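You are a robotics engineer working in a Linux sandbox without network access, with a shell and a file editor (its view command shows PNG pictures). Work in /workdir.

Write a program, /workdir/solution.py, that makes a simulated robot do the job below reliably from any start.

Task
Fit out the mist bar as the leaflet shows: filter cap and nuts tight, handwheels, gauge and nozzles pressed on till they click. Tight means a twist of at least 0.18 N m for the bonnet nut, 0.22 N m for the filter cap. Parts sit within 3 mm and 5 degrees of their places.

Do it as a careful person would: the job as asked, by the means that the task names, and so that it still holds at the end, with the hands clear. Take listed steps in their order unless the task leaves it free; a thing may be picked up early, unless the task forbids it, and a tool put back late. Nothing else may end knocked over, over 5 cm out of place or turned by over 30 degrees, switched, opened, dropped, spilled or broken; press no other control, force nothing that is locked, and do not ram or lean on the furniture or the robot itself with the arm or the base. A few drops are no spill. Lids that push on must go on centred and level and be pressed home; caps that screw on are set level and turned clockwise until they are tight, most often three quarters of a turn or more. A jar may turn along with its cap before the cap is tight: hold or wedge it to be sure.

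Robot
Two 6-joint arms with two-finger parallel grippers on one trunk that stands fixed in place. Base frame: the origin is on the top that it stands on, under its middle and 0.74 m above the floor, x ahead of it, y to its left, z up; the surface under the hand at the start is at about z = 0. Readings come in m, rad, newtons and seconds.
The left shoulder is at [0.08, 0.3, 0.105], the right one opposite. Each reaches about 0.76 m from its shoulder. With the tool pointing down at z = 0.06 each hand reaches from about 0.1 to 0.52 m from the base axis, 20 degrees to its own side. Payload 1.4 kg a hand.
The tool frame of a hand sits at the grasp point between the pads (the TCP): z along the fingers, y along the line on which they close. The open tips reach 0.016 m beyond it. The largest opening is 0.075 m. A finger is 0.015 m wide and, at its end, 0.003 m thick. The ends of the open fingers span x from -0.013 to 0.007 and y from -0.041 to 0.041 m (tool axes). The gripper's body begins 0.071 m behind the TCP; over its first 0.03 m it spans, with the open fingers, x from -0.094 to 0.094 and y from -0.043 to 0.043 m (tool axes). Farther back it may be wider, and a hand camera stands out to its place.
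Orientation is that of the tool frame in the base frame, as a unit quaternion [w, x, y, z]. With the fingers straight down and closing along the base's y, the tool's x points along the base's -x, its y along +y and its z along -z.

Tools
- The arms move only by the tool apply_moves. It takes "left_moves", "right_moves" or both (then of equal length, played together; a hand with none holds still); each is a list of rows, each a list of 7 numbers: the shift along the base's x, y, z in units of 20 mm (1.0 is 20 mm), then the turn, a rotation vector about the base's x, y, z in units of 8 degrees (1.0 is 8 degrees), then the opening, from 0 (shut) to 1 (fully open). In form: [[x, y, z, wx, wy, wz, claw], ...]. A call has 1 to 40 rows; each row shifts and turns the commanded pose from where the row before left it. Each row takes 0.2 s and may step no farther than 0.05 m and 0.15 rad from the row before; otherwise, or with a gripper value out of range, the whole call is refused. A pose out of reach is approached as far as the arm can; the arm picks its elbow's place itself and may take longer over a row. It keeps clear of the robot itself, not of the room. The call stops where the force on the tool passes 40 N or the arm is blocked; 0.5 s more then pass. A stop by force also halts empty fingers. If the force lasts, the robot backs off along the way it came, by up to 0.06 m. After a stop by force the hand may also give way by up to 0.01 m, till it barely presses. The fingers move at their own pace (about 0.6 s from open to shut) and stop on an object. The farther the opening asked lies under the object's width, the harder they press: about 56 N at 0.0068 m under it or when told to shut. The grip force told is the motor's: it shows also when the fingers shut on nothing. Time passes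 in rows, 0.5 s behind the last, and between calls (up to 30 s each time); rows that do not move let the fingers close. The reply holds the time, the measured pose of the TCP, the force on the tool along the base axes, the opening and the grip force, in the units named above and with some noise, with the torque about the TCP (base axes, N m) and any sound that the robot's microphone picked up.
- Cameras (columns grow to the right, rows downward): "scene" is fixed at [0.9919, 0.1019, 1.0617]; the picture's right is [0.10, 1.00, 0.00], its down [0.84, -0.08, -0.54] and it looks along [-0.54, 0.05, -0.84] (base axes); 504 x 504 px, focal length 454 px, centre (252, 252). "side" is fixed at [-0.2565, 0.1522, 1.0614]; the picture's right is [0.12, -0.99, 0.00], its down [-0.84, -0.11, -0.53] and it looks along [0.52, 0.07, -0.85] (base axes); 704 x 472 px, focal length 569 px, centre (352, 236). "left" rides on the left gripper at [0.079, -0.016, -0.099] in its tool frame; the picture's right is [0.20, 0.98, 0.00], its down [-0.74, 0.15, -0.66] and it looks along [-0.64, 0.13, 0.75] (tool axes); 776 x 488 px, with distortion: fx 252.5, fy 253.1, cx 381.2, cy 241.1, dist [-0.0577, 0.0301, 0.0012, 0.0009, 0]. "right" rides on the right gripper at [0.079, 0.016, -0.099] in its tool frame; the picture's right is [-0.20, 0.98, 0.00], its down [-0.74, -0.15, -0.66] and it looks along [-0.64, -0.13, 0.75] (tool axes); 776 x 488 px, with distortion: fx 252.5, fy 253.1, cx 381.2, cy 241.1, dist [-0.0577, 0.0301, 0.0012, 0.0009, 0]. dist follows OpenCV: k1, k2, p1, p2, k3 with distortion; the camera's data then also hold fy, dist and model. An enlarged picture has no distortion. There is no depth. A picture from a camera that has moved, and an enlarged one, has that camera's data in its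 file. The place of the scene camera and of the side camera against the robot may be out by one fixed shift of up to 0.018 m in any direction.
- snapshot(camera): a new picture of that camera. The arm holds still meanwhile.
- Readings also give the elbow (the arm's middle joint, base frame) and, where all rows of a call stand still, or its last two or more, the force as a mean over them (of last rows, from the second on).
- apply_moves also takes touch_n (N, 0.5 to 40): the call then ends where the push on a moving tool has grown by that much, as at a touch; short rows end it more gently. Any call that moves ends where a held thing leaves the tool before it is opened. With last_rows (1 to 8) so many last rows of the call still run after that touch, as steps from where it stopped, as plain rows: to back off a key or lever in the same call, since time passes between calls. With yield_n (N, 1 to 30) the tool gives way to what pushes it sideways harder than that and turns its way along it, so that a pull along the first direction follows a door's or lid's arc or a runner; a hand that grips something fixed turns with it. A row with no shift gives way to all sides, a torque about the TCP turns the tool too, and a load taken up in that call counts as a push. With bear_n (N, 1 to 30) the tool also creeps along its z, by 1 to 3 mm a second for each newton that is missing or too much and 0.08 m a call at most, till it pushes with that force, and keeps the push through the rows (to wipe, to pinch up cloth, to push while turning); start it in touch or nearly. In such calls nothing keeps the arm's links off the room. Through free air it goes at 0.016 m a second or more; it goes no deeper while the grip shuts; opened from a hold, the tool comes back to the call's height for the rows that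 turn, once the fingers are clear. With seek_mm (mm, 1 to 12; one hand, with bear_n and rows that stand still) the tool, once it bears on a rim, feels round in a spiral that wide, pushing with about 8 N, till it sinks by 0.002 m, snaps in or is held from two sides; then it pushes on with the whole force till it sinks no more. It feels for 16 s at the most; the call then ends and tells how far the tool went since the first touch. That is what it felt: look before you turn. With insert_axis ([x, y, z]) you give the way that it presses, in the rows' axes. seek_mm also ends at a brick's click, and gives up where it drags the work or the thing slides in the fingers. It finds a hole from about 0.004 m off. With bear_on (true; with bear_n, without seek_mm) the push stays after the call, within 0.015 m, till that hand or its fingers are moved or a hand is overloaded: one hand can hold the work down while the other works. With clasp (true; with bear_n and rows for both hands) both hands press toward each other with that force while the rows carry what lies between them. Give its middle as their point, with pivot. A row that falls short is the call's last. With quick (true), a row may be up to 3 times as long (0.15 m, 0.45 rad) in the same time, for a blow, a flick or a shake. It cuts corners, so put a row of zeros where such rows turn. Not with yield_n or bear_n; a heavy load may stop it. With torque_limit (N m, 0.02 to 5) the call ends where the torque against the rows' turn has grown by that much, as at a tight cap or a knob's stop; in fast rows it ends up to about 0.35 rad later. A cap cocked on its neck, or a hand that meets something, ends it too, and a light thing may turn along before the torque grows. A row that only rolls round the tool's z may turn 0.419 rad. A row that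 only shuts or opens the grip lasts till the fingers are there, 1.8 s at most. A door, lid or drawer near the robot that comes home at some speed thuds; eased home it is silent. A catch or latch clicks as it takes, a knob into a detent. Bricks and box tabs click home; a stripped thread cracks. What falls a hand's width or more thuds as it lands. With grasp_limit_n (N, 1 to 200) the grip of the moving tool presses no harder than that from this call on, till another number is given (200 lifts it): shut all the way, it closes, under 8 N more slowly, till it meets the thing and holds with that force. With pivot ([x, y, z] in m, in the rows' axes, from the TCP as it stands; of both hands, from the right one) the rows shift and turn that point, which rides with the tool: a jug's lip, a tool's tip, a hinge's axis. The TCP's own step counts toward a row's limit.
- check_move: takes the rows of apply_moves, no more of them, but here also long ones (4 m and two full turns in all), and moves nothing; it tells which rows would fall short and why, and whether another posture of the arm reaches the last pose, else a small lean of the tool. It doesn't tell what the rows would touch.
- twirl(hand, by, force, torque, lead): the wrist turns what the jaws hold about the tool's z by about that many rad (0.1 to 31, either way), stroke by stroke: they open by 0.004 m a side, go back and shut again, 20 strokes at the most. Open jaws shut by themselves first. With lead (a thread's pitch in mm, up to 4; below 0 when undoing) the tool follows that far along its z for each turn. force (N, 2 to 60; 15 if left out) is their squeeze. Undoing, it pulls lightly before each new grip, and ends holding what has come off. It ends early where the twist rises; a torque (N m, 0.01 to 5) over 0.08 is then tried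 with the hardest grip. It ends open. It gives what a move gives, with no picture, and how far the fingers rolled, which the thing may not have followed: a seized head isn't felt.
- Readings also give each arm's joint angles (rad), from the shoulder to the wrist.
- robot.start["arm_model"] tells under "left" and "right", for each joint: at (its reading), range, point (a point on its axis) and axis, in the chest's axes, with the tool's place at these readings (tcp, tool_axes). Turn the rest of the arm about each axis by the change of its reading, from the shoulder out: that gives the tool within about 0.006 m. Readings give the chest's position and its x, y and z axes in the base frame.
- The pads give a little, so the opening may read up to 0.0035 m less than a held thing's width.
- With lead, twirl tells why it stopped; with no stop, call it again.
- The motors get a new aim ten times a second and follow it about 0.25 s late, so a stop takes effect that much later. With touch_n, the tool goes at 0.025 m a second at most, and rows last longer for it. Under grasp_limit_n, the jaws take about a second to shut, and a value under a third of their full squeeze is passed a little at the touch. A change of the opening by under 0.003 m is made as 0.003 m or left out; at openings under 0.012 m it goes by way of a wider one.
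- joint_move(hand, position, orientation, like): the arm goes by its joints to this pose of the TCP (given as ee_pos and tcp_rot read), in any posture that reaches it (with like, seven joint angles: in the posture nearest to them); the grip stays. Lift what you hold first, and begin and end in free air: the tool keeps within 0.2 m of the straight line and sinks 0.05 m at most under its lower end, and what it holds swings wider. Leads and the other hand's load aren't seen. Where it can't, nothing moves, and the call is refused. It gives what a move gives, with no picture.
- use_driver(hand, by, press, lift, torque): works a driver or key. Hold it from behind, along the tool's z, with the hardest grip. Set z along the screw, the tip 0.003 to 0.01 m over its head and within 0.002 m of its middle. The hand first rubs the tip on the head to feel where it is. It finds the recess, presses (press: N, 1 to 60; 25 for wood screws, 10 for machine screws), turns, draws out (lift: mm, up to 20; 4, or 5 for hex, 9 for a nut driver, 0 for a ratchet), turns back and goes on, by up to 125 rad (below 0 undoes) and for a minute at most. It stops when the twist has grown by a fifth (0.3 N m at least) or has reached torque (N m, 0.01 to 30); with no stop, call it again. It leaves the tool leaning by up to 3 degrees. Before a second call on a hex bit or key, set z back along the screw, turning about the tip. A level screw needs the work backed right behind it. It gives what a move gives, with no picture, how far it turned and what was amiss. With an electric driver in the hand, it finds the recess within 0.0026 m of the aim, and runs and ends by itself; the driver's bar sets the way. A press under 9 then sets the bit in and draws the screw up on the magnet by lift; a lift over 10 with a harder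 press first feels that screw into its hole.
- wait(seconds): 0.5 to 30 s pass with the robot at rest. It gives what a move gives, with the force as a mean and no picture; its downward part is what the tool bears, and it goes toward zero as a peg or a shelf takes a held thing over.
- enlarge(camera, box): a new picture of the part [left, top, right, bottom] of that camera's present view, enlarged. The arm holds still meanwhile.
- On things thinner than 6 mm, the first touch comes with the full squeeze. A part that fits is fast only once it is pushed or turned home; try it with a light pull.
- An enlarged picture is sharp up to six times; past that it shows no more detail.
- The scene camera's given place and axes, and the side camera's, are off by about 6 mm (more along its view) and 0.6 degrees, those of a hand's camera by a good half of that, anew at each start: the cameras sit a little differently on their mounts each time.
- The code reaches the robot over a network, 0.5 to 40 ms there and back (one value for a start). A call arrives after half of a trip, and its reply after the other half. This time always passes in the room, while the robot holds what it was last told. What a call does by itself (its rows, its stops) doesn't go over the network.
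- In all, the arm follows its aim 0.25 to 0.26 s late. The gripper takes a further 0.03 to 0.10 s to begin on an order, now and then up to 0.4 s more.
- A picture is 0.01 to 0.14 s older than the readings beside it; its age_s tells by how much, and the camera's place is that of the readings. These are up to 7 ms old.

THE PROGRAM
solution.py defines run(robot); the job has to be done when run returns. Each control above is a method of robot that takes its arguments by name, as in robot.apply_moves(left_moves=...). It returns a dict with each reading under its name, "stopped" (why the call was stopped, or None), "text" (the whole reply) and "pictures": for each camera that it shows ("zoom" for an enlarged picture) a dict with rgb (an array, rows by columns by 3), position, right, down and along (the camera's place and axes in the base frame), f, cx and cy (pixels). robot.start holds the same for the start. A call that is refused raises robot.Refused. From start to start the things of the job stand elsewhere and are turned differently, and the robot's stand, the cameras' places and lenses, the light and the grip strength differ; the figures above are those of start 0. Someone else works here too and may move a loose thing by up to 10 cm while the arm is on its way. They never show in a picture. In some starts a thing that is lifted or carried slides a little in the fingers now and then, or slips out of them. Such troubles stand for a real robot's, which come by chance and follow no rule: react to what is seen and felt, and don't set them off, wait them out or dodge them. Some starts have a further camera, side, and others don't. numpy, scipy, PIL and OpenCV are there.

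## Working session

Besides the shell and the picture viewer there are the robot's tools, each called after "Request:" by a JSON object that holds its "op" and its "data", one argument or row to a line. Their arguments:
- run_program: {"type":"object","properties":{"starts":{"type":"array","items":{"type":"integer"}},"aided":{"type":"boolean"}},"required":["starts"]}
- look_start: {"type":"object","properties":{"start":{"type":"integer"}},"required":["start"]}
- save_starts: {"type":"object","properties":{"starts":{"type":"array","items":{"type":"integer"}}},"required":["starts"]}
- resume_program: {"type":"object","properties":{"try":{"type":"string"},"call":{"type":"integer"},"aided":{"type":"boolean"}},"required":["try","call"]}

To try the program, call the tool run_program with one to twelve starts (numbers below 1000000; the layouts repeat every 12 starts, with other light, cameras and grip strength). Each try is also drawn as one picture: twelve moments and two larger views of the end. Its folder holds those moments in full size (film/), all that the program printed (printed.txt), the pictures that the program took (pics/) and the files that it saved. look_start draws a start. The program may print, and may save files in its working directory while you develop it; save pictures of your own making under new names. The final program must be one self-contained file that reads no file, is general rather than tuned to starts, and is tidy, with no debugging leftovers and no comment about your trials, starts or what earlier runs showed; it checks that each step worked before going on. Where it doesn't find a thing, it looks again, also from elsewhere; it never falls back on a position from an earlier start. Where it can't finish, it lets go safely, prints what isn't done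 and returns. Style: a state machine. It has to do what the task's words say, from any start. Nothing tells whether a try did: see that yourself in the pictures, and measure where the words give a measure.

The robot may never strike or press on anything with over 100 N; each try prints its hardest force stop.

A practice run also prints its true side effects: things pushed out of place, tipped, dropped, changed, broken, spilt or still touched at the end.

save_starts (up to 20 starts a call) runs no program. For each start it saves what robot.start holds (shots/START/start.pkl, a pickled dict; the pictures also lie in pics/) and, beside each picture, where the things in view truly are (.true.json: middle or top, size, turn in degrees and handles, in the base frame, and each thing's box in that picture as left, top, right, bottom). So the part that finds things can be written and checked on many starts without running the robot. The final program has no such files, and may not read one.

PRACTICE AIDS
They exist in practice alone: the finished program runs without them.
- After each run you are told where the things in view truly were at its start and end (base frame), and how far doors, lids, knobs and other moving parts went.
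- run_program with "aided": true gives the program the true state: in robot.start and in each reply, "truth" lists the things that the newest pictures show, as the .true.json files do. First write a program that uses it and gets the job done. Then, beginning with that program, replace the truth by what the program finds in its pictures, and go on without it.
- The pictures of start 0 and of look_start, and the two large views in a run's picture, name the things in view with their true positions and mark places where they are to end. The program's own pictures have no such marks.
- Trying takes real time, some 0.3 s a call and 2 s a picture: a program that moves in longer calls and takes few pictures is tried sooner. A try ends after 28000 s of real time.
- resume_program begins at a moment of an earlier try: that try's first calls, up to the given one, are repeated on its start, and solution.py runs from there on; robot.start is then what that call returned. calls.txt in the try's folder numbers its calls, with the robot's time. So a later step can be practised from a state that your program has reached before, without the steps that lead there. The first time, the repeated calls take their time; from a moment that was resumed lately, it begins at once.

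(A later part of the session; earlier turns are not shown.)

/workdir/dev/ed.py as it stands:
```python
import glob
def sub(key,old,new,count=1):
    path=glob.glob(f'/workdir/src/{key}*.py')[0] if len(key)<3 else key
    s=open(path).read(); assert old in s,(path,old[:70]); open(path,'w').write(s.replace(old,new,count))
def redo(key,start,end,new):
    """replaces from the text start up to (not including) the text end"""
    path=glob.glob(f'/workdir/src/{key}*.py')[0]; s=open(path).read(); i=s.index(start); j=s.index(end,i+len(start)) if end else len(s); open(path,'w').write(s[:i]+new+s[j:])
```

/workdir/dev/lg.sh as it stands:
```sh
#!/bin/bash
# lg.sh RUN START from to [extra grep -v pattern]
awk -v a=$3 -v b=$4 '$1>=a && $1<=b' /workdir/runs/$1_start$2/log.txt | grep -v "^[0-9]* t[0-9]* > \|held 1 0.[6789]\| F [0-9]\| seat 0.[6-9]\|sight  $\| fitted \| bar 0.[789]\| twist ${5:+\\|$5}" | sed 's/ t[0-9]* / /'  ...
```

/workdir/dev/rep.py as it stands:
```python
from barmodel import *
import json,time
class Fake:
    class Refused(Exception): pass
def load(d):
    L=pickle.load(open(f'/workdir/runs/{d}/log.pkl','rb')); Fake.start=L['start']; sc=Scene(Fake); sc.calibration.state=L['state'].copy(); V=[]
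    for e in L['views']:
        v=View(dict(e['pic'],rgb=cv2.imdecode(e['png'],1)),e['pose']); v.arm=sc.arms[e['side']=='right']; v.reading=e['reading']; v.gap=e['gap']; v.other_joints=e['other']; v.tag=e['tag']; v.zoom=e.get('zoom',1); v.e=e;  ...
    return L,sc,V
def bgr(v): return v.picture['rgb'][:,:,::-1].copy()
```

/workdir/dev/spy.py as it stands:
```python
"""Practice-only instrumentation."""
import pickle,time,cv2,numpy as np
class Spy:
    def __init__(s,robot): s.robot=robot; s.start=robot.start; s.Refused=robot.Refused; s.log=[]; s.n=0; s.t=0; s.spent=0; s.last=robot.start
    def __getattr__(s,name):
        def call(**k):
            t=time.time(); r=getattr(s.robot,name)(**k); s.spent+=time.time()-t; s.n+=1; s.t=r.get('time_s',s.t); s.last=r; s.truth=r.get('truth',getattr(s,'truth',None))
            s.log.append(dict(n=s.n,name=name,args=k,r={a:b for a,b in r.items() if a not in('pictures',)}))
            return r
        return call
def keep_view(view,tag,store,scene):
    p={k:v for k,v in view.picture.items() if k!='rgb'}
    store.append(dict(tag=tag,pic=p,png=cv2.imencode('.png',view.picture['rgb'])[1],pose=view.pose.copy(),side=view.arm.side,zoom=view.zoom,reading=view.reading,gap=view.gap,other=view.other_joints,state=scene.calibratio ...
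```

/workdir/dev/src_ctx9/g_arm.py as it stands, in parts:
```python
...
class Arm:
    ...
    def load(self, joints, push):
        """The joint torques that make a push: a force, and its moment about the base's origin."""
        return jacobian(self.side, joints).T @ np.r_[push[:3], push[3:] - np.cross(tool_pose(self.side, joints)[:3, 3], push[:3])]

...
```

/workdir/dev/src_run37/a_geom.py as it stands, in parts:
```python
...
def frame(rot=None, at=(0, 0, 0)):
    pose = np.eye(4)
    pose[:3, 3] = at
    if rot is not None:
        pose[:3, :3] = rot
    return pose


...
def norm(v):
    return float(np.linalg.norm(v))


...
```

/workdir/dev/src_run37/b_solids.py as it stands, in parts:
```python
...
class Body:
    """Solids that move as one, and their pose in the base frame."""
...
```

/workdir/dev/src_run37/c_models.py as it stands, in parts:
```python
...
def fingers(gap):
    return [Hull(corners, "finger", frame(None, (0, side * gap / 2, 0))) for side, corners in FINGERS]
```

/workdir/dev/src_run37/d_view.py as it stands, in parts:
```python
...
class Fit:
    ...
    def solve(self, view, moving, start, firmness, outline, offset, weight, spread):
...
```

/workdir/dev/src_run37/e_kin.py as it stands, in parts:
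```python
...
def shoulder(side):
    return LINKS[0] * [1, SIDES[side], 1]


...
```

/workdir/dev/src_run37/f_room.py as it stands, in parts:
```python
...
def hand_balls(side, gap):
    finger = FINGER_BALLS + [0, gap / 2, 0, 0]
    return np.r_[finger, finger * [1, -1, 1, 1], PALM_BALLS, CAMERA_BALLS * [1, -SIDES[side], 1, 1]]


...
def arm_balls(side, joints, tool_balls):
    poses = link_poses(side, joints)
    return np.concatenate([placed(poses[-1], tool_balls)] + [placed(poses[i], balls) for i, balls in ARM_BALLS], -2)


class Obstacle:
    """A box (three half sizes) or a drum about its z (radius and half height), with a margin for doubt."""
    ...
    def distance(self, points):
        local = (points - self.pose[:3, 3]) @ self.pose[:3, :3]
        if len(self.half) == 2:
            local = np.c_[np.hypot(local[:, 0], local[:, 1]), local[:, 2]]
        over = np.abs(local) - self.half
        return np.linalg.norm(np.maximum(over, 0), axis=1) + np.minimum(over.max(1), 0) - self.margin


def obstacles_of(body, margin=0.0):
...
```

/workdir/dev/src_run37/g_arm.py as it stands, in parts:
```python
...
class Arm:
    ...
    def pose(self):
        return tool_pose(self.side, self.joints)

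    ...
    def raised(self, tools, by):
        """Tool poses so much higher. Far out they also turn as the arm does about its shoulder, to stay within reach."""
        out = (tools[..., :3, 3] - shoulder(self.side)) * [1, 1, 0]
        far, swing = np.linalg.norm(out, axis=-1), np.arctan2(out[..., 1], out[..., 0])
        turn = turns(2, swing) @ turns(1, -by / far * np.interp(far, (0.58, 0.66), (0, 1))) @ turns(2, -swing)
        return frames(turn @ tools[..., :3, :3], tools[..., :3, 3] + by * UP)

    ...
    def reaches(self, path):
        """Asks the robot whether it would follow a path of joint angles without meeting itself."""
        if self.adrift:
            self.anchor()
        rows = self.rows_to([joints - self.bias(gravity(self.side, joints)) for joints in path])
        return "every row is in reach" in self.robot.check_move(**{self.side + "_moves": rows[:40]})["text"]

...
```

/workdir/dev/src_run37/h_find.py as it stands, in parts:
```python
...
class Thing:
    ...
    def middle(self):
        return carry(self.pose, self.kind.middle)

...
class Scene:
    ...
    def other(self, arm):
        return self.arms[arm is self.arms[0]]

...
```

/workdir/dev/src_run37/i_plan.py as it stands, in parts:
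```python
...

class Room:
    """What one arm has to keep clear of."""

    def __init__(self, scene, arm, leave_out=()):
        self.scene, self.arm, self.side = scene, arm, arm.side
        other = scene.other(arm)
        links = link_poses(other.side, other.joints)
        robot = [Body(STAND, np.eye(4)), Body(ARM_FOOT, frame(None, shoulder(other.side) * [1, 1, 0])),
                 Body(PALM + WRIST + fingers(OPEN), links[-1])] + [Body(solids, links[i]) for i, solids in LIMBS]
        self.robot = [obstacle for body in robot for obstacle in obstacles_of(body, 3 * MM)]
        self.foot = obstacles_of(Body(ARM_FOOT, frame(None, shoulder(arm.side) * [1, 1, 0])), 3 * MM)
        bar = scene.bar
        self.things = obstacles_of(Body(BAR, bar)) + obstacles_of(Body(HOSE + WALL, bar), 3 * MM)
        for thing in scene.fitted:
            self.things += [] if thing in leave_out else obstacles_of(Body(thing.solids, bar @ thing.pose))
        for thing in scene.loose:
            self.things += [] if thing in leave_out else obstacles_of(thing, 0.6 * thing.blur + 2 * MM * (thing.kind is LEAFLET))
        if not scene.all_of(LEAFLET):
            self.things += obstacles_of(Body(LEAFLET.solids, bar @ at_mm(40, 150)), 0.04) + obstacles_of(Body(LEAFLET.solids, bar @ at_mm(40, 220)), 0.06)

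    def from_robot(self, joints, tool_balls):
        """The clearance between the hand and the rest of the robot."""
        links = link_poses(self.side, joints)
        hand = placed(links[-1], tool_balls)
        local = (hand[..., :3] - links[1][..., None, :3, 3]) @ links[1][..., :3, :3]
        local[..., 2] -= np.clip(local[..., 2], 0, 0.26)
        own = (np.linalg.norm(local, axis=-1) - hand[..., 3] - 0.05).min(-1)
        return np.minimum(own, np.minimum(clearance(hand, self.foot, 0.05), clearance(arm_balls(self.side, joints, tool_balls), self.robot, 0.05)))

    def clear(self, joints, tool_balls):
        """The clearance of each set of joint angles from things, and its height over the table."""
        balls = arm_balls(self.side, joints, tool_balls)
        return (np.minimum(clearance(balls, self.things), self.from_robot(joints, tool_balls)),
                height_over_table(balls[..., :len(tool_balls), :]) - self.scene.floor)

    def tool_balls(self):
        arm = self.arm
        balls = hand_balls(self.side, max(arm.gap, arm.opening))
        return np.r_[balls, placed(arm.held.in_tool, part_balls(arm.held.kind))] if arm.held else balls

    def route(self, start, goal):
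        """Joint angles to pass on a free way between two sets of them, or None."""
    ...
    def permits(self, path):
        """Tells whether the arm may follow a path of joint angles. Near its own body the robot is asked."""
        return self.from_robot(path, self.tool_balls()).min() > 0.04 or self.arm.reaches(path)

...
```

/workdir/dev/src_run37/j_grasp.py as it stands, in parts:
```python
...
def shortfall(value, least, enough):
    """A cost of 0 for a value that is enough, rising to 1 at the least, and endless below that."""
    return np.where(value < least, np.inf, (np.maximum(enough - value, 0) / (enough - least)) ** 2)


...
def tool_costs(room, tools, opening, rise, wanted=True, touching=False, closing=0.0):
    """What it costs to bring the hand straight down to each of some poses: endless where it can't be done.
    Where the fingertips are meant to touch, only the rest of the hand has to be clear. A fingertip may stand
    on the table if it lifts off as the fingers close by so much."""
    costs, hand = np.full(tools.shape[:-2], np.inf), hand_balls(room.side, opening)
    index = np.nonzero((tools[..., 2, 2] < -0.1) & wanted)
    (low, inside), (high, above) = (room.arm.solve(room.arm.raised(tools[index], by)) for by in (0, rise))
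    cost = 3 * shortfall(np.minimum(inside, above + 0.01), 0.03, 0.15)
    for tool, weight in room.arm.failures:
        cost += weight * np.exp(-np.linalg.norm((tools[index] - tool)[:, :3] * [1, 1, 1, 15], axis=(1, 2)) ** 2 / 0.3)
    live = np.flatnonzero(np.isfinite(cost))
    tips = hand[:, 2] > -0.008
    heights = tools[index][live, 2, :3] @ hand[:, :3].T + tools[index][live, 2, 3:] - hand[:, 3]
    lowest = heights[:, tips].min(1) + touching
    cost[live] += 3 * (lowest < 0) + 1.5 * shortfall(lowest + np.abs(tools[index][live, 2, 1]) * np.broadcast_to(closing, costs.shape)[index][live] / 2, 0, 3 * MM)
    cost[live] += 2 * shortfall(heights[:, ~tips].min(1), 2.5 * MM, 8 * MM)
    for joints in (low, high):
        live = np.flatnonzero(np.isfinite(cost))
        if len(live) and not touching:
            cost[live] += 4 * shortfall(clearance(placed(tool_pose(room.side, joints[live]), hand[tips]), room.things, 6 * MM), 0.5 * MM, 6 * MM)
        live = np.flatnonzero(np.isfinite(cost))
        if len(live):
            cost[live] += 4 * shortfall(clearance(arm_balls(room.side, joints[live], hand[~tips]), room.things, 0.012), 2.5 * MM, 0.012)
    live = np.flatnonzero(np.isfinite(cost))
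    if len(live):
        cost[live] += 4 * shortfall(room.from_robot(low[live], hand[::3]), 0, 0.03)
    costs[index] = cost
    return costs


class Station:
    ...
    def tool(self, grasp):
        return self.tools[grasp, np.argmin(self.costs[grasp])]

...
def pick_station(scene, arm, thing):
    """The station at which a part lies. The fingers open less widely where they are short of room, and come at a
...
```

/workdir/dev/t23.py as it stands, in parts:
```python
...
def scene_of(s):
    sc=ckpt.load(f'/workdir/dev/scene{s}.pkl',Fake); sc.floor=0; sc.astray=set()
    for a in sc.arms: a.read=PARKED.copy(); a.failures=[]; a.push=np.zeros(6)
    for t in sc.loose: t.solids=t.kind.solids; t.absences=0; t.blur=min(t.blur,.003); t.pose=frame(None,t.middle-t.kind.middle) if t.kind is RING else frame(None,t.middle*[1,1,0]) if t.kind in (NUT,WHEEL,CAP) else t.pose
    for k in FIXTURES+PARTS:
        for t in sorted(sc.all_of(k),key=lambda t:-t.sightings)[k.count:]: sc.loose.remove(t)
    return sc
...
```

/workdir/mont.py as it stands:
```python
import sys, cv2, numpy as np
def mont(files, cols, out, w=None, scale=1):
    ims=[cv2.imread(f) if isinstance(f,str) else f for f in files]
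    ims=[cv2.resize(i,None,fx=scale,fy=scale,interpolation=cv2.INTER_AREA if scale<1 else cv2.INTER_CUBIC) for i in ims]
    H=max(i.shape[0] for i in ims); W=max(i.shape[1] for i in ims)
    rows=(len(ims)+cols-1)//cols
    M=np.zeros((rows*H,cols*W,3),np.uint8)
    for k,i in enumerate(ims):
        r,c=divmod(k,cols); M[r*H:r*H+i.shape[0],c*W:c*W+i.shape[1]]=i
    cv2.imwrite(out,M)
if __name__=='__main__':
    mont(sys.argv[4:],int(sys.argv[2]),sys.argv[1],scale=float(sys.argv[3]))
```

```bash
cd /workdir/dev; cat t23.py | head -40; cat t24.py; python - <<'EOF'
from ed import *
redo('i','        robot = [Body(STAND','        bar = scene.bar','''        robot = [Body(STAND, np.eye(4)), Body(PALM + WRIST + fingers(OPEN), links[-1])] + [Body(solids, links[i]) for i, solids in LIMBS]
        self.robot = [obstacle for body in robot for obstacle in obstacles_of(body, 3 * MM)] + [POLE_GUARD] + foot_guard(other.side)
        self.foot = foot_guard(arm.side)
''')
sub('i','''

class Room:''','''POLE_GUARD = Obstacle(frame(None, (0, 0, 0.5)), (0.036, 0.5))


def foot_guard(side):
    """The room round an arm's foot that the robot keeps its hands out of."""
    foot = frame(None, shoulder(side) * [1, 1, 0])
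    return [Obstacle(foot, (0.031, 0.108, 0.053)), Obstacle(foot, (0.037, 0.101, 0.02), 3 * MM), Obstacle(foot, (0, 0.093), 0.058)]


class Room:''')
sub('i','''        local[..., 2] -= np.clip(local[..., 2], 0, 0.26)
        own = (np.linalg.norm(local, axis=-1) - hand[..., 3] - 0.05).min(-1)''','''        local[..., 2] -= np.clip(local[..., 2], 0, 0.26)
        own = (np.linalg.norm(local + [7 * MM, 0, 0], axis=-1) - hand[..., 3] - 0.047).min(-1)''')
sub('i','self.from_robot(joints, tool_balls)),','self.from_robot(joints, tool_balls) + 8 * MM),')
sub('i','.min() > 0.04 or self.arm.reaches(path)','.min() > 0.03 or self.arm.reaches(path)')
sub('j','shortfall(room.from_robot(low[live], hand[::3]), 0, 0.03)','shortfall(room.from_robot(low[live], hand[::2]), -3 * MM, 0.015)')
EOF
cat > t83.py <<'EOF'
from t23 import *
import time
for s,near in ((1,(.048,.174)),(10,(.04,.16)),(11,(-.068,-.072)),(11,(.14,.2))):
    sc=scene_of(s); th=min(sc.loose,key=lambda t:norm(t.middle[:2]-near)); print(s,th.kind.name,th.middle*1e3,th.pose[:3,2].round(2))
    for arm in sc.arms:
        t=time.time(); p=pick_station(sc,arm,th); c=p.best+p.grasps.cost; g=c.argmin()
        if np.isfinite(c[g]):
            T=p.tool(g); q=arm.solve(T)[0]; print('  ',arm.side,'n',np.isfinite(p.costs).sum(),'best',c[g].round(1),'open',p.opening,'skew',p.skew,'z',T[:3,2].round(2),'x',T[:3,0].round(2),'q',q.round(2),'robot',Room(sc,arm,[th]).from_robot(q[None],hand_balls(arm.side,p.opening))*1e3,round(time.time()-t,1))
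        else: print('  ',arm.side,'none')
EOF
python t83.py
```

```text
"""Direct pick->seat feasibility on the saved scenes."""
import os; os.environ['OMP_NUM_THREADS']=os.environ['OPENBLAS_NUM_THREADS']='1'
from rep import *
import ckpt
def scene_of(s):
    sc=ckpt.load(f'/workdir/dev/scene{s}.pkl',Fake); sc.floor=0; sc.astray=set()
    for a in sc.arms: a.read=PARKED.copy(); a.failures=[]; a.push=np.zeros(6)
    for t in sc.loose: t.solids=t.kind.solids; t.absences=0; t.blur=min(t.blur,.003); t.pose=frame(None,t.middle-t.kind.middle) if t.kind is RING else frame(None,t.middle*[1,1,0]) if t.kind in (NUT,WHEEL,CAP) else t.pose
    for k in FIXTURES+PARTS:
        for t in sorted(sc.all_of(k),key=lambda t:-t.sightings)[k.count:]: sc.loose.remove(t)
    return sc
if __name__=='__main__':
  t0=time.time(); print({k.name:len(grasps_of(k).cost) for k in PARTS},round(time.time()-t0,1))
  for s in map(int,sys.argv[1:]):
    sc=scene_of(s); t0=time.time(); line=[]
    for step in STEPS:
        for seat in step:
            opts=[]
            for arm in sc.arms:
                S=seat_station(Room(sc,arm),seat)
                for t in sc.all_of(seat.kind):
                    if np.isfinite(S.best).any():
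                        P=Station(Room(sc,arm,[t]),t.kind,t.pose,.012,wanted=np.isfinite(S.best)); c=P.best+S.best+P.grasps.cost; g=np.argmin(c); opts.append((c[g],arm.side[0],P.grasps.tilt[g]/DEG,t,P.best[g],S.best[g]))
            if not opts: line.append(seat.kind.name[-6:]+' none'); continue
            c,a,tilt,t,pc,scost=min(opts,key=lambda o:o[0]); line.append(f'{seat.kind.name[-5:]} {a} {tilt:.0f} {pc:.0f}+{scost:.0f}' if np.isfinite(c) else f'{seat.kind.name[-5:]} X{np.round(t.middle[:2],2)}')
            sc.loose.remove(t); sc.fitted.append(Thing(seat.kind,seat.pose))
    print(s,round(time.time()-t0),' | '.join(line))
from t23 import *
for s in map(int,sys.argv[1:]):
    sc=scene_of(s); t0=time.time(); line=[]; ch=np.random.default_rng(0)
    for t in [t for t in sc.loose if t.kind in PARTS]:
        m=plan_rescue(sc,t,ch)
        if m: line.append(f'RESCUE {t.kind.name[-5:]} {m.cost:.0f}'); t.pose=m.put.pose
    for step in STEPS:
        for seat in step:
            txt=seat.kind.name[-5:]
            for k in range(3):
                m=plan_move(sc,seat,ch)
                if m is None: txt+=' X'; break
                if m.seat is None or m.cost>6: txt+=f' {m.arm.side[0]}{m.pick.grasps.tilt[m.grasp]/DEG:.0f}'+(f'~{m.pick.skew/DEG:.0f}' if m.pick.skew else '')+f':{m.cost:.0f}'+('' if m.seat else 'S' if m.put.pose[2,2]>.9 else 'L')
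                if m.seat: sc.loose.remove(m.thing); break
                m.thing.pose=m.put.pose
            sc.fitted.append(Thing(seat.kind,seat.pose))
            if len(txt)>5: line.append(txt)
    print(s,round(time.time()-t0),' | '.join(line))
1 cartridge [ 48.5705 174.1877  28.9411] [ 0. -0.  1.]
   left n 559 best 0.5 open 0.0356 skew 0.0 z [-0.    0.13 -0.99] x [0.   0.99 0.13] q [-1.63 -0.22  2.35  1.15  0.01 -0.06] robot [-0.1627] 0.6
   right n 183 best 1.7 open 0.0356 skew 0.0 z [-0.3   0.81 -0.5 ] x [ 0.17 -0.47 -0.87] q [ 1.48  0.26  2.19 -0.31 -0.38 -0.23] robot [3.7149] 0.2
10 filter cap [  7.2208 153.5982  19.2   ] [0. 0. 1.]
   left n 1472 best 0.0 open 0.0674 skew 0.0 z [ 0.36  0.13 -0.92] x [0.87 0.32 0.38] q [-2.27  0.12  2.26  1.1  -0.19  0.49] robot [17.3608] 0.7
   right n 142 best 1.9 open 0.0674 skew 0.0 z [-0.61  0.51 -0.61] x [ 0.47 -0.39 -0.79] q [ 1.49  0.39  1.94  0.17 -0.71 -0.71] robot [5.0508] 0.4
11 handwheel [-74.0038 -71.3679   7.5   ] [0. 0. 1.]
   left n 138 best 1.3 open 0.051 skew 0.0 z [ 0.47 -0.17 -0.87] x [ 0.81 -0.3   0.5 ] q [-2.22  0.71  1.48  1.13 -0.5   1.22] robot [16.1535] 0.2
   right n 279 best 1.0 open 0.051 skew 0.0 z [ 0.  0. -1.] x [0.98 0.17 0.  ] q [ 2.25  0.14  2.12  0.88  0.   -1.07] robot [17.7681] 0.2
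11 handwheel [137.8066 201.9635   7.5   ] [0. 0. 1.]
   left n 345 best 1.0 open 0.051 skew 0.0 z [-0.  0. -1.] x [-0.94  0.34  0.  ] q [-0.76 -0.34  2.55  0.94  0.   -0.41] robot [16.9237] 0.2
   right n 61 best 1.4 open 0.051 skew 0.0 z [-0.47  0.39 -0.79] x [ 0.61 -0.51 -0.61] q [ 1.29  0.78  1.21  0.85 -0.59 -1.06] robot [14.8695] 0.1
```

```bash
cd /workdir/dev; python - <<'EOF'
from ed import *
sub('j','hand[::2]), -3','hand), -3')
EOF
./lg.sh 037 15 985 1026 | cut -c1-220 | head -40; ls ../runs/037_start15/c*.pkl | tail -8; cat ckpt.py; cat drive.py
```

```text
987    dip 12.5 left 0.835 gave 2.71 calls 10 lead 1.49
988 dipped [1.1 -1.5 10. -17.7 50.1] depth 4.4
1000 INSPECT blue nozzle felt True seen True [-0.7 -0.6 -1.5] [-0.5 -0.5] TRUE [-7. 13.] z[ 35. 115.] yaw 86.0 tilt 1
1000 FITTED blue nozzle
1000 MOVE orange nozzle [111.5 -587.1 8.7] right tilt 52.5 h [0. 0. 65.3] skew 0 cost 8.58 seat [140. 66. 35.3]
1001 MOVE orange nozzle [111.5 -587.1 8.7] right tilt -45 h [0. 0. 65.3] skew 0 cost 10.8 seat [140. 66. 35.3]
1002 MOVE orange nozzle [111.5 -587.1 8.7] right tilt -67.5 h [0. 0. 69.1] skew 0 cost 7.01 table [138.8 -591.5 0. ]
1003 MOVE orange nozzle [111.5 -587.1 8.7] right tilt 67.5 h [0. 0. 61.6] skew 0 cost 8.56 table [138.8 -591.5 0. ]
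1004 MOVE orange nozzle [111.5 -587.1 8.7] right tilt -45 h [0. 0. 31.] skew 0 cost 12.1 table [139.3 -566.5 0. ]
1005 MOVE orange nozzle [111.5 -587.1 8.7] right tilt -112 h [0. 0. 72.8] skew 0 cost 12.2 table [175.6 -601.8 7.3]
1006 MOVE orange nozzle [454.4 -409.4 9.2] right tilt 90 h [0. 0. 65.3] skew 0 cost 12.7 table [251.3 -171.5 7.3]
1007 MOVE orange nozzle [111.5 -587.1 8.7] right tilt 90 h [0. 0. 65.3] skew 0 cost 15.8 table [228.3 -531.3 7.3]
1008 MOVE orange nozzle [454.4 -409.4 9.2] right tilt 120 h [0. 0. 69.1] skew 0 cost 15.8 table [251. -684.7 7.3]
1009 MOVE orange nozzle [111.5 -587.1 8.7] right tilt -90 h [0. 0. 45.] skew 0 cost 16.1 table [250.5 -603.1 7.3]
1010 MOVE orange nozzle [111.5 -587.1 8.7] right tilt 67.5 h [0. 0. 61.6] skew 0 cost 16.3 table [137.2 -666.5 0. ]
1011 MOVE orange nozzle [111.5 -587.1 8.7] right tilt -37.5 h [0. 0. 65.3] skew 0 cost 17 table [163.2 -617.  0. ]
1012 MOVE orange nozzle [454.4 -409.4 9.2] right tilt 75 h [0. 0. 65.3] skew 0 cost 17.1 table [331.1 -45.6 7.3]
1012 GIVE UP ['orange nozzle']
1012 MOVE orange nozzle [111.5 -587.1 8.7] right tilt -67.5 h [0. 0. 65.3] skew 0 cost 17.9 table [163.7 -592.  0. ]
1013 MOVE orange nozzle [454.4 -409.4 9.2] right tilt 75 h [0. 0. 65.3] skew 0 cost 17.9 table [241. -129.5 7.3]
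1014 MOVE orange nozzle [111.5 -587.1 8.7] right tilt 67.5 h [0. 0. 61.6] skew 0 cost 18.5 table [137.7 -641.5 0. ]
1015 MOVE orange nozzle [454.4 -409.4 9.2] right tilt -97.5 h [0. 0. 72.8] skew 0 cost 19.2 table [175.3 -748.2 7.3]
1016 MOVE orange nozzle [111.5 -587.1 8.7] right tilt -67.5 h [0. 0. 65.3] skew 0 cost 19.5 table [162.2 -667.  0. ]
1017 MOVE orange nozzle [111.5 -587.1 8.7] right tilt -120 h [0. 0. 72.8] skew 0 cost 20.2 table [201.3 -604.2 7.3]
1018 MOVE orange nozzle [454.4 -409.4 9.2] right tilt 105 h [0. 0. 65.3] skew 0 cost 22 table [328.6 -48.2 7.3]
1019 MOVE orange nozzle [111.5 -587.1 8.7] right tilt 52.5 h [0. 0. 61.6] skew 0 cost 21.9 table [164.8 -542.  0. ]
1020 MOVE orange nozzle [111.5 -587.1 8.7] right tilt -90 h [0. 0. 45.] skew 0 cost 22 table [199.6 -705.2 7.3]
1021 MOVE orange nozzle [111.5 -587.1 8.7] right tilt -90 h [0. 0. 45.] skew 0 cost 22.9 table [228. -611.6 7.3]
1022 MOVE orange nozzle [111.5 -587.1 8.7] right tilt -37.5 h [0. 0. 31.] skew 0 cost 23.9 table [164.8 -542.  0. ]
1023 MOVE orange nozzle [111.5 -587.1 8.7] right tilt 90 h [0. 0. 69.1] skew 0 cost 25 table [176.8 -689.8 7.3]
1024 MOVE orange nozzle [454.4 -409.4 9.2] right tilt -97.5 h [0. 0. 45.] skew 0 cost 25.4 table [110. -721.5 7.3]
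1024 GIVE UP ['orange nozzle']
1024 MOVE blue nozzle [566.9 -785.3 9.8] right tilt -30 h [0. 0. 61.6] skew -48 cost 11.7 table [238.2 -618.6 0. ]
../runs/037_start15/c1085_align.pkl
../runs/037_start15/c1086_enter.pkl
../runs/037_start15/c1095_push_home.pkl
../runs/037_start15/c1103_release.pkl
../runs/037_start15/c1106_inspect.pkl
../runs/037_start15/c1107_accept.pkl
../runs/037_start15/c1107_choose.pkl
../runs/037_start15/c1107_finish.pkl
"""Pickles job state, keeping the identity of module constants."""
import pickle,lib,numpy as np
def table():
    t={}
    for k in lib.FIXTURES+lib.PARTS: t['k'+k.name]=k; t['s'+k.name]=k.solids
    for i,st in enumerate(lib.STEPS):
        for j,s in enumerate(st): t[f'seat{i}{j}']=s
    return t
def save(obj,path):
    ids={id(v):k for k,v in table().items()}
    class P(pickle.Pickler):
        def persistent_id(s,o):
            if id(o) in ids: return ids[id(o)]
            if type(o).__name__=='Spy' or getattr(o,'__name__','')=='Fake': return 'robot'
            if isinstance(o,lib.View) or (callable(o) and type(o).__name__=='function' and '<locals>' in o.__qualname__): return 'none'
            if isinstance(o,np.ndarray) and o.dtype==np.uint8 and o.ndim==3: return 'img%d,%d'%o.shape[:2]
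            if isinstance(o,lib.Grasps) and len(o.in_tool)>1: return 'g'+[k.name for k in lib.PARTS if lib.grasps_of(k) is o][0]
    P(open(path,'wb')).dump(obj)
def load(path,robot=None):
    t=table()
    class U(pickle.Unpickler):
        def persistent_load(s,k):
            if k=='robot': return robot
            if k=='none': return None
            if k.startswith('img'): return np.zeros((*map(int,k[3:].split(',')),3),np.uint8)
            if k[0]=='g': return lib.grasps_of(t['k'+k[1:]])
            return t[k]
    return U(open(path,'rb')).load()
"""Practice driver: checkpoints and logs around the state machine."""
import lib,ckpt,time,traceback,os,glob
from lib import *
from spy import Spy,keep_view
def drive(robot,resume=None,stop=None,setup=None,views=False):
    R=Spy(robot); DBG.spy=R; DBG.log=open('log.txt','w'); t0=time.time(); store=[]; crashes=0
    if resume:
        job,name,R.n=ckpt.load(resume,R)
        for a in job.scene.arms:
            if a.side+'_ee_pos' in robot.start: a.take(robot.start)
    else: job,name=Job(R),'look_round'
    if views:
        look=lib.Scene.look
        def look2(s,arm,points=None,*a,**k):
            v=look(s,arm,points,*a,**k); keep_view(v,'full' if points is None else 'zoom',store,s); store[-1]['n']=R.n; return v
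        lib.Scene.look=look2
    if setup: name=setup(job) or name
    state=getattr(job,name)
    try:
        while state:
            name=state.__name__; ckpt.save((job,name,R.n),f'c{R.n:04d}_{name}.pkl'); note('>',name)
            if stop and stop(job,name): break
            try: state=state()
            except robot.Refused as e:
                note('REFUSED',str(e)[:300],traceback.format_exc()[-700:]); state=job.choose if job.may('refusal',4) else None
            except (KeyError,AttributeError,TypeError,ValueError,IndexError,NameError,AssertionError,ZeroDivisionError,np.linalg.LinAlgError):
                note('CRASH',traceback.format_exc()); print('CRASH',traceback.format_exc()[-300:]); crashes+=1
                state=job.choose if crashes<4 else None
    except Exception:
        note(traceback.format_exc()); print(traceback.format_exc()[-600:])
    finally:
        note('real',round(time.time()-t0),'robot',round(R.spent),'cpu',round(time.process_time()))
        pickle.dump(dict(views=store,log=R.log,start=robot.start,state=job.scene.calibration.state),open('log.pkl','wb'))
```

```bash
cd /workdir/dev; cat > t84.py <<'EOF'
from pv import *
job=ckpt.load('/workdir/runs/037_start15/c1000_approach.pkl',Fake)[0]; sc=job.scene; arm=job.move.arm
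def blame(room,q):
    tb=room.tool_balls(); A=arm_balls(room.side,q,tb); D=np.array([o.distance(A[:,:3])-A[:,3] for o in room.things]); i,j=np.unravel_index(D.argmin(),D.shape)
    return (D.min()*1e3).round(1),'obst',(room.things[i].pose[:3,3]*1e3).round(),(room.things[i].half*1e3).round(),'ball',j,len(tb),'robot',room.from_robot(q[None],tb)*1e3
room=Room(sc,arm); print(arm.side,arm.joints,arm.gap,arm.opening,blame(room,arm.joints)); 
arm.opening=job.move.pick.opening; print(arm.opening,blame(room,arm.joints))
q=arm.solve(arm.raised(job.move.pick.tool(job.move.grasp),RISE))[0]; print(q,blame(room,q)); print(room.route(arm.joints,q), room.route(arm.joints,PARKED), room.route(PARKED,q))
for k in range(1,12): print(k,blame(room,arm.joints-[0,.02*k,0,0,0,0]))
print(sc.other(arm).joints)
EOF
python t84.py; grep -n "^1024\|^1025" ../runs/037_start15/log.txt | head
```

```text
right [-0.1488  0.4204  1.7457  0.9526  0.8029 -1.577 ] 0.0281 0.028 (np.float64(3.6), 'obst', array([ 402., -507.,  105.]), array([10., 10.]), 'ball', np.int64(72), 176, 'robot', array([50.]))
0.033 (np.float64(6.0), 'obst', array([ 402., -507.,  105.]), array([10., 10.]), 'ball', np.int64(72), 176, 'robot', array([50.]))
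[-1.9843  0.0634  2.288   0.8254 -0.6101  1.5093] (np.float64(21.0), 'obst', array([  84., -577.,   10.]), array([10., 10.]), 'ball', np.int64(14), 176, 'robot', array([50.]))
None None [array([-1.9843,  0.0634,  2.288 ,  0.8254, -0.6101,  1.5093])]
1 (np.float64(5.9), 'obst', array([ 402., -507.,  105.]), array([10., 10.]), 'ball', np.int64(72), 176, 'robot', array([50.]))
2 (np.float64(5.9), 'obst', array([ 402., -507.,  105.]), array([10., 10.]), 'ball', np.int64(15), 176, 'robot', array([50.]))
3 (np.float64(5.9), 'obst', array([ 402., -507.,  105.]), array([10., 10.]), 'ball', np.int64(15), 176, 'robot', array([50.]))
4 (np.float64(5.9), 'obst', array([ 402., -507.,  105.]), array([10., 10.]), 'ball', np.int64(15), 176, 'robot', array([50.]))
5 (np.float64(7.3), 'obst', array([ 402., -507.,  105.]), array([10., 10.]), 'ball', np.int64(14), 176, 'robot', array([50.]))
6 (np.float64(12.0), 'obst', array([ 402., -507.,  105.]), array([10., 10.]), 'ball', np.int64(14), 176, 'robot', array([50.]))
7 (np.float64(17.9), 'obst', array([ 402., -507.,  105.]), array([10., 10.]), 'ball', np.int64(14), 176, 'robot', array([50.]))
8 (np.float64(24.2), 'obst', array([ 402., -507.,  105.]), array([10., 10.]), 'ball', np.int64(14), 176, 'robot', array([50.]))
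9 (np.float64(30.6), 'obst', array([ 402., -507.,  105.]), array([10., 10.]), 'ball', np.int64(14), 176, 'robot', array([50.]))
10 (np.float64(37.1), 'obst', array([ 402., -507.,  105.]), array([10., 10.]), 'ball', np.int64(14), 176, 'robot', array([50.]))
11 (np.float64(43.7), 'obst', array([ 402., -507.,  105.]), array([10., 10.]), 'ball', np.int64(14), 176, 'robot', array([50.]))
[-0.0152 -0.7233  1.852   1.439  -0.0079 -0.0101]
1221:1024 t2104 > choose
1222:1024 t2104 MOVE orange nozzle [454.4 -409.4 9.2] right tilt -97.5 h [0. 0. 45.] skew 0 cost 25.4 table [110. -721.5 7.3]
1223:1024 t2104 > give_up
1224:1024 t2104 GIVE UP ['orange nozzle']
1225:1024 t2104 > choose
1226:1024 t2104 MOVE blue nozzle [566.9 -785.3 9.8] right tilt -30 h [0. 0. 61.6] skew -48 cost 11.7 table [238.2 -618.6 0. ]
1227:1024 t2104 > approach
```

```bash
cd /workdir/dev; for s in 15 21; do grep -n "ring" ../runs/037_start$s/log.txt | grep -v "again\|> " | cut -c1-200 | sed 's/^[0-9]*://' | head -16; echo; done; for s in 12 13 14 16 17 18 20 22 23; do grep -h -A12 "ring over" ../runs/037_start$s/log.txt | grep "ring over\|ring down\|sight" | sed 's/.*t[0-9]* //;s/TRUE.*//' | head -4| tr '\n' ' ' | cut -c1-260; echo; done
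```

```text
110 t239 MOVE sealing ring [428.8 -36.5 30.4] right tilt 39 h [0. -25.4 3. ] skew 0 cost 2.75 seat [-135.  0. 66.2]
127 t258 ring tip [0.1 0.5 -1.7]
141 t276 no move for sealing ring []
143 t280 no move for sealing ring []
145 t285 MOVE sealing ring [306.2 -103.  3.2] left tilt 39 h [0. 25.4 3. ] skew 0 cost 5.75 seat [-135.  0. 66.2]
164 t311 ring tip [-0.3 0.5 -2.4]
169 t316 MOVE sealing ring [306.9 -101.5 3.2] left tilt 39 h [0. -25.4 3. ] skew 0 cost 2.75 seat [-135.  0. 66.2]
172 t324 MOVE sealing ring [302.8 -101.5 9.1] left tilt 39 h [0. 25.4 3. ] skew 0 cost 2.92 seat [-135.  0. 66.2]
186 t341 ring tip [-1.3 1. -3.2]
199 t361 ring over [0.3 -0.6 24. 4.7 -66.8] far [0.1 -1. -0. ] TRUE [-6.  7.] z[88. 98.] yaw 1.0 tilt 176
202 t364 ring down [0.2 -0.6 19.7 10.9 -61.8] tip 0.317
208 t368 INSPECT sealing ring felt False seen False [0. 0. 0.] [0. 0.] TRUE [-6.  7.] z[69. 92.] yaw 1.0 tilt 161
209 t368 MOVE sealing ring [342.5 -165.3 68.2] left tilt 48 h [0. -25.4 3. ] skew 0 cost 7.27 seat [-135.  0. 66.2]
213 t375 MOVE sealing ring [353.8 -154.1 68.2] left tilt 39 h [0. 25.4 3. ] skew 0 cost 3.02 seat [-135.  0. 66.2]
217 t382 MOVE sealing ring [341.1 -165.3 68.2] left tilt 45 h [0. -25.4 3. ] skew 0 cost 6.19 seat [-135.  0. 66.2]
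221 t390 MOVE sealing ring [353.1 -154.8 68.2] left tilt 39 h [0. 25.4 3. ] skew 0 cost 3.16 seat [-135.  0. 66.2]

101 t228 MOVE sealing ring [789.3 247.2 30.9] left tilt 45 h [0. 25.4 3. ] skew 45 cost 16.3 table [402.6 593.4 0. ]
119 t250 ring tip [0.7 0.7 -2. ]
133 t272 MOVE sealing ring [400.8 589.9 1.9] left tilt 39 h [0. -25.4 3. ] skew 0 cost 2.75 seat [-135.  0. 66.2]
150 t291 ring tip [0.5 -0.1 -1.6]
164 t311 ring over [-1.1 0.1 24.3 -68.5 17.1] far [-1. 0.2 -0. ] TRUE [-2. 11.] z[87. 99.] yaw 175.0 tilt 4
172 t318 ring down [-0.2 -0.1 19.7 -80.1 22. ] tip 2.17
181 t327 INSPECT sealing ring felt False seen False [0. 0. 0.] [0. 0.] TRUE [ 1. 12.] z[68. 92.] yaw 175.0 tilt 17
182 t327 MOVE sealing ring [560.4 284. 69.2] left tilt 42 h [0. -25.4 3. ] skew 0 cost 4.44 seat [-135.  0. 66.2]
185 t336 MOVE sealing ring [559.8 301.5 69.2] left tilt 39 h [0. 25.4 3. ] skew 0 cost 2.78 seat [-135.  0. 66.2]
192 t350 MOVE sealing ring [569. 275.8 68.6] left tilt 39 h [0. -25.4 3. ] skew 0 cost 2.75 seat [-135.  0. 66.2]
199 t362 MOVE sealing ring [555.1 307.1 67.9] left tilt 39 h [0. 25.4 3. ] skew 0 cost 2.81 seat [-135.  0. 66.2]
202 t369 MOVE sealing ring [563.3 292.1 67.9] left tilt 42 h [0. 25.4 3. ] skew 0 cost 4.88 seat [-135.  0. 66.2]
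205 t375 MOVE sealing ring [558.1 280.8 67.9] left tilt 42 h [0. -25.4 3. ] skew 0 cost 4.52 seat [-135.  0. 66.2]
208 t383 MOVE sealing ring [558.8 301. 67.9] left tilt 39 h [0. 25.4 3. ] skew 0 cost 3.18 seat [-135.  0. 66.2]
211 t391 MOVE sealing ring [558.8 280.8 67.9] left tilt 42 h [0. -25.4 3. ] skew 0 cost 4.47 seat [-135.  0. 66.2]
214 t399 MOVE sealing ring [556.5 302.5 67.9] left tilt 39 h [0. 25.4 3. ] skew 0 cost 3.21 seat [-135.  0. 66.2]

4 ring down [-1.3 1.1 17.5 -79.2 20.5] tip 0.177 5 5 

4 ring down [-1.1 -0.7 17.9 -71. -28.9] tip -0.106 4 5 

4 ring down [-1.6 -0.9 20.2 -73.2 15.6] tip 2.65 4 5 

4 ring down [0.5 -0.1 17.4 -22.6 82.4] tip 0.502 5 5 


4 ring down [0.7 -1.5 19.4 -70.4 -21.4] tip 1.68 4 4 

4 ring down [-0.1 -0.5 18.8 -22.7 -47.6] tip 0.355 3 4 

4 ring down [-0.9 -0.2 18.3 -56.8 -21.8] tip -0.0263 4 4 

5 ring down [-0.2 -0.4 16.9 74.5 46. ] tip 0.102 5 6 
```

```bash
cd /workdir/dev; ls ../runs/037_start15/s020[2-9]* ../runs/037_start21/s01[78]*; cat sm.py; python sm.py 037 3 0.6 15:205,208,210 21:176,181,183
```

```text
../runs/037_start15/s0203_held.jpg
../runs/037_start15/s0203_seat.jpg
../runs/037_start15/s0204_held.jpg
../runs/037_start15/s0204_seat.jpg
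../runs/037_start15/s0208_fitted.jpg
../runs/037_start15/s0208_seat.jpg
../runs/037_start21/s0173_held.jpg
../runs/037_start21/s0173_seat.jpg
../runs/037_start21/s0177_held.jpg
../runs/037_start21/s0177_seat.jpg
../runs/037_start21/s0181_fitted.jpg
../runs/037_start21/s0181_seat.jpg
../runs/037_start21/s0185_pick.jpg
../runs/037_start21/s0188_pick.jpg
"""sm.py RUN cols scale start:name ... : montage of debug shots"""
import sys,glob,os; sys.path.insert(0,'/workdir')
import cv2; from mont import mont
os.path.exists('/workdir/v/m.png') and os.remove('/workdir/v/m.png')
ims=[]
for a in sys.argv[4:]:
    s,ns=a.split(':')
    for n in ns.split(','):
        num=''.join(c for c in n if c.isdigit()); tag=n[len(num):]
        for f in sorted(glob.glob(f'/workdir/runs/{sys.argv[1]}_start{s}/s{int(num):04d}_{tag}*.jpg')):
            ims.append(cv2.resize(cv2.imread(f),None,fx=float(sys.argv[3]),fy=float(sys.argv[3]),interpolation=cv2.INTER_AREA))
mont(ims,int(sys.argv[2]),'/workdir/v/m.png')
```

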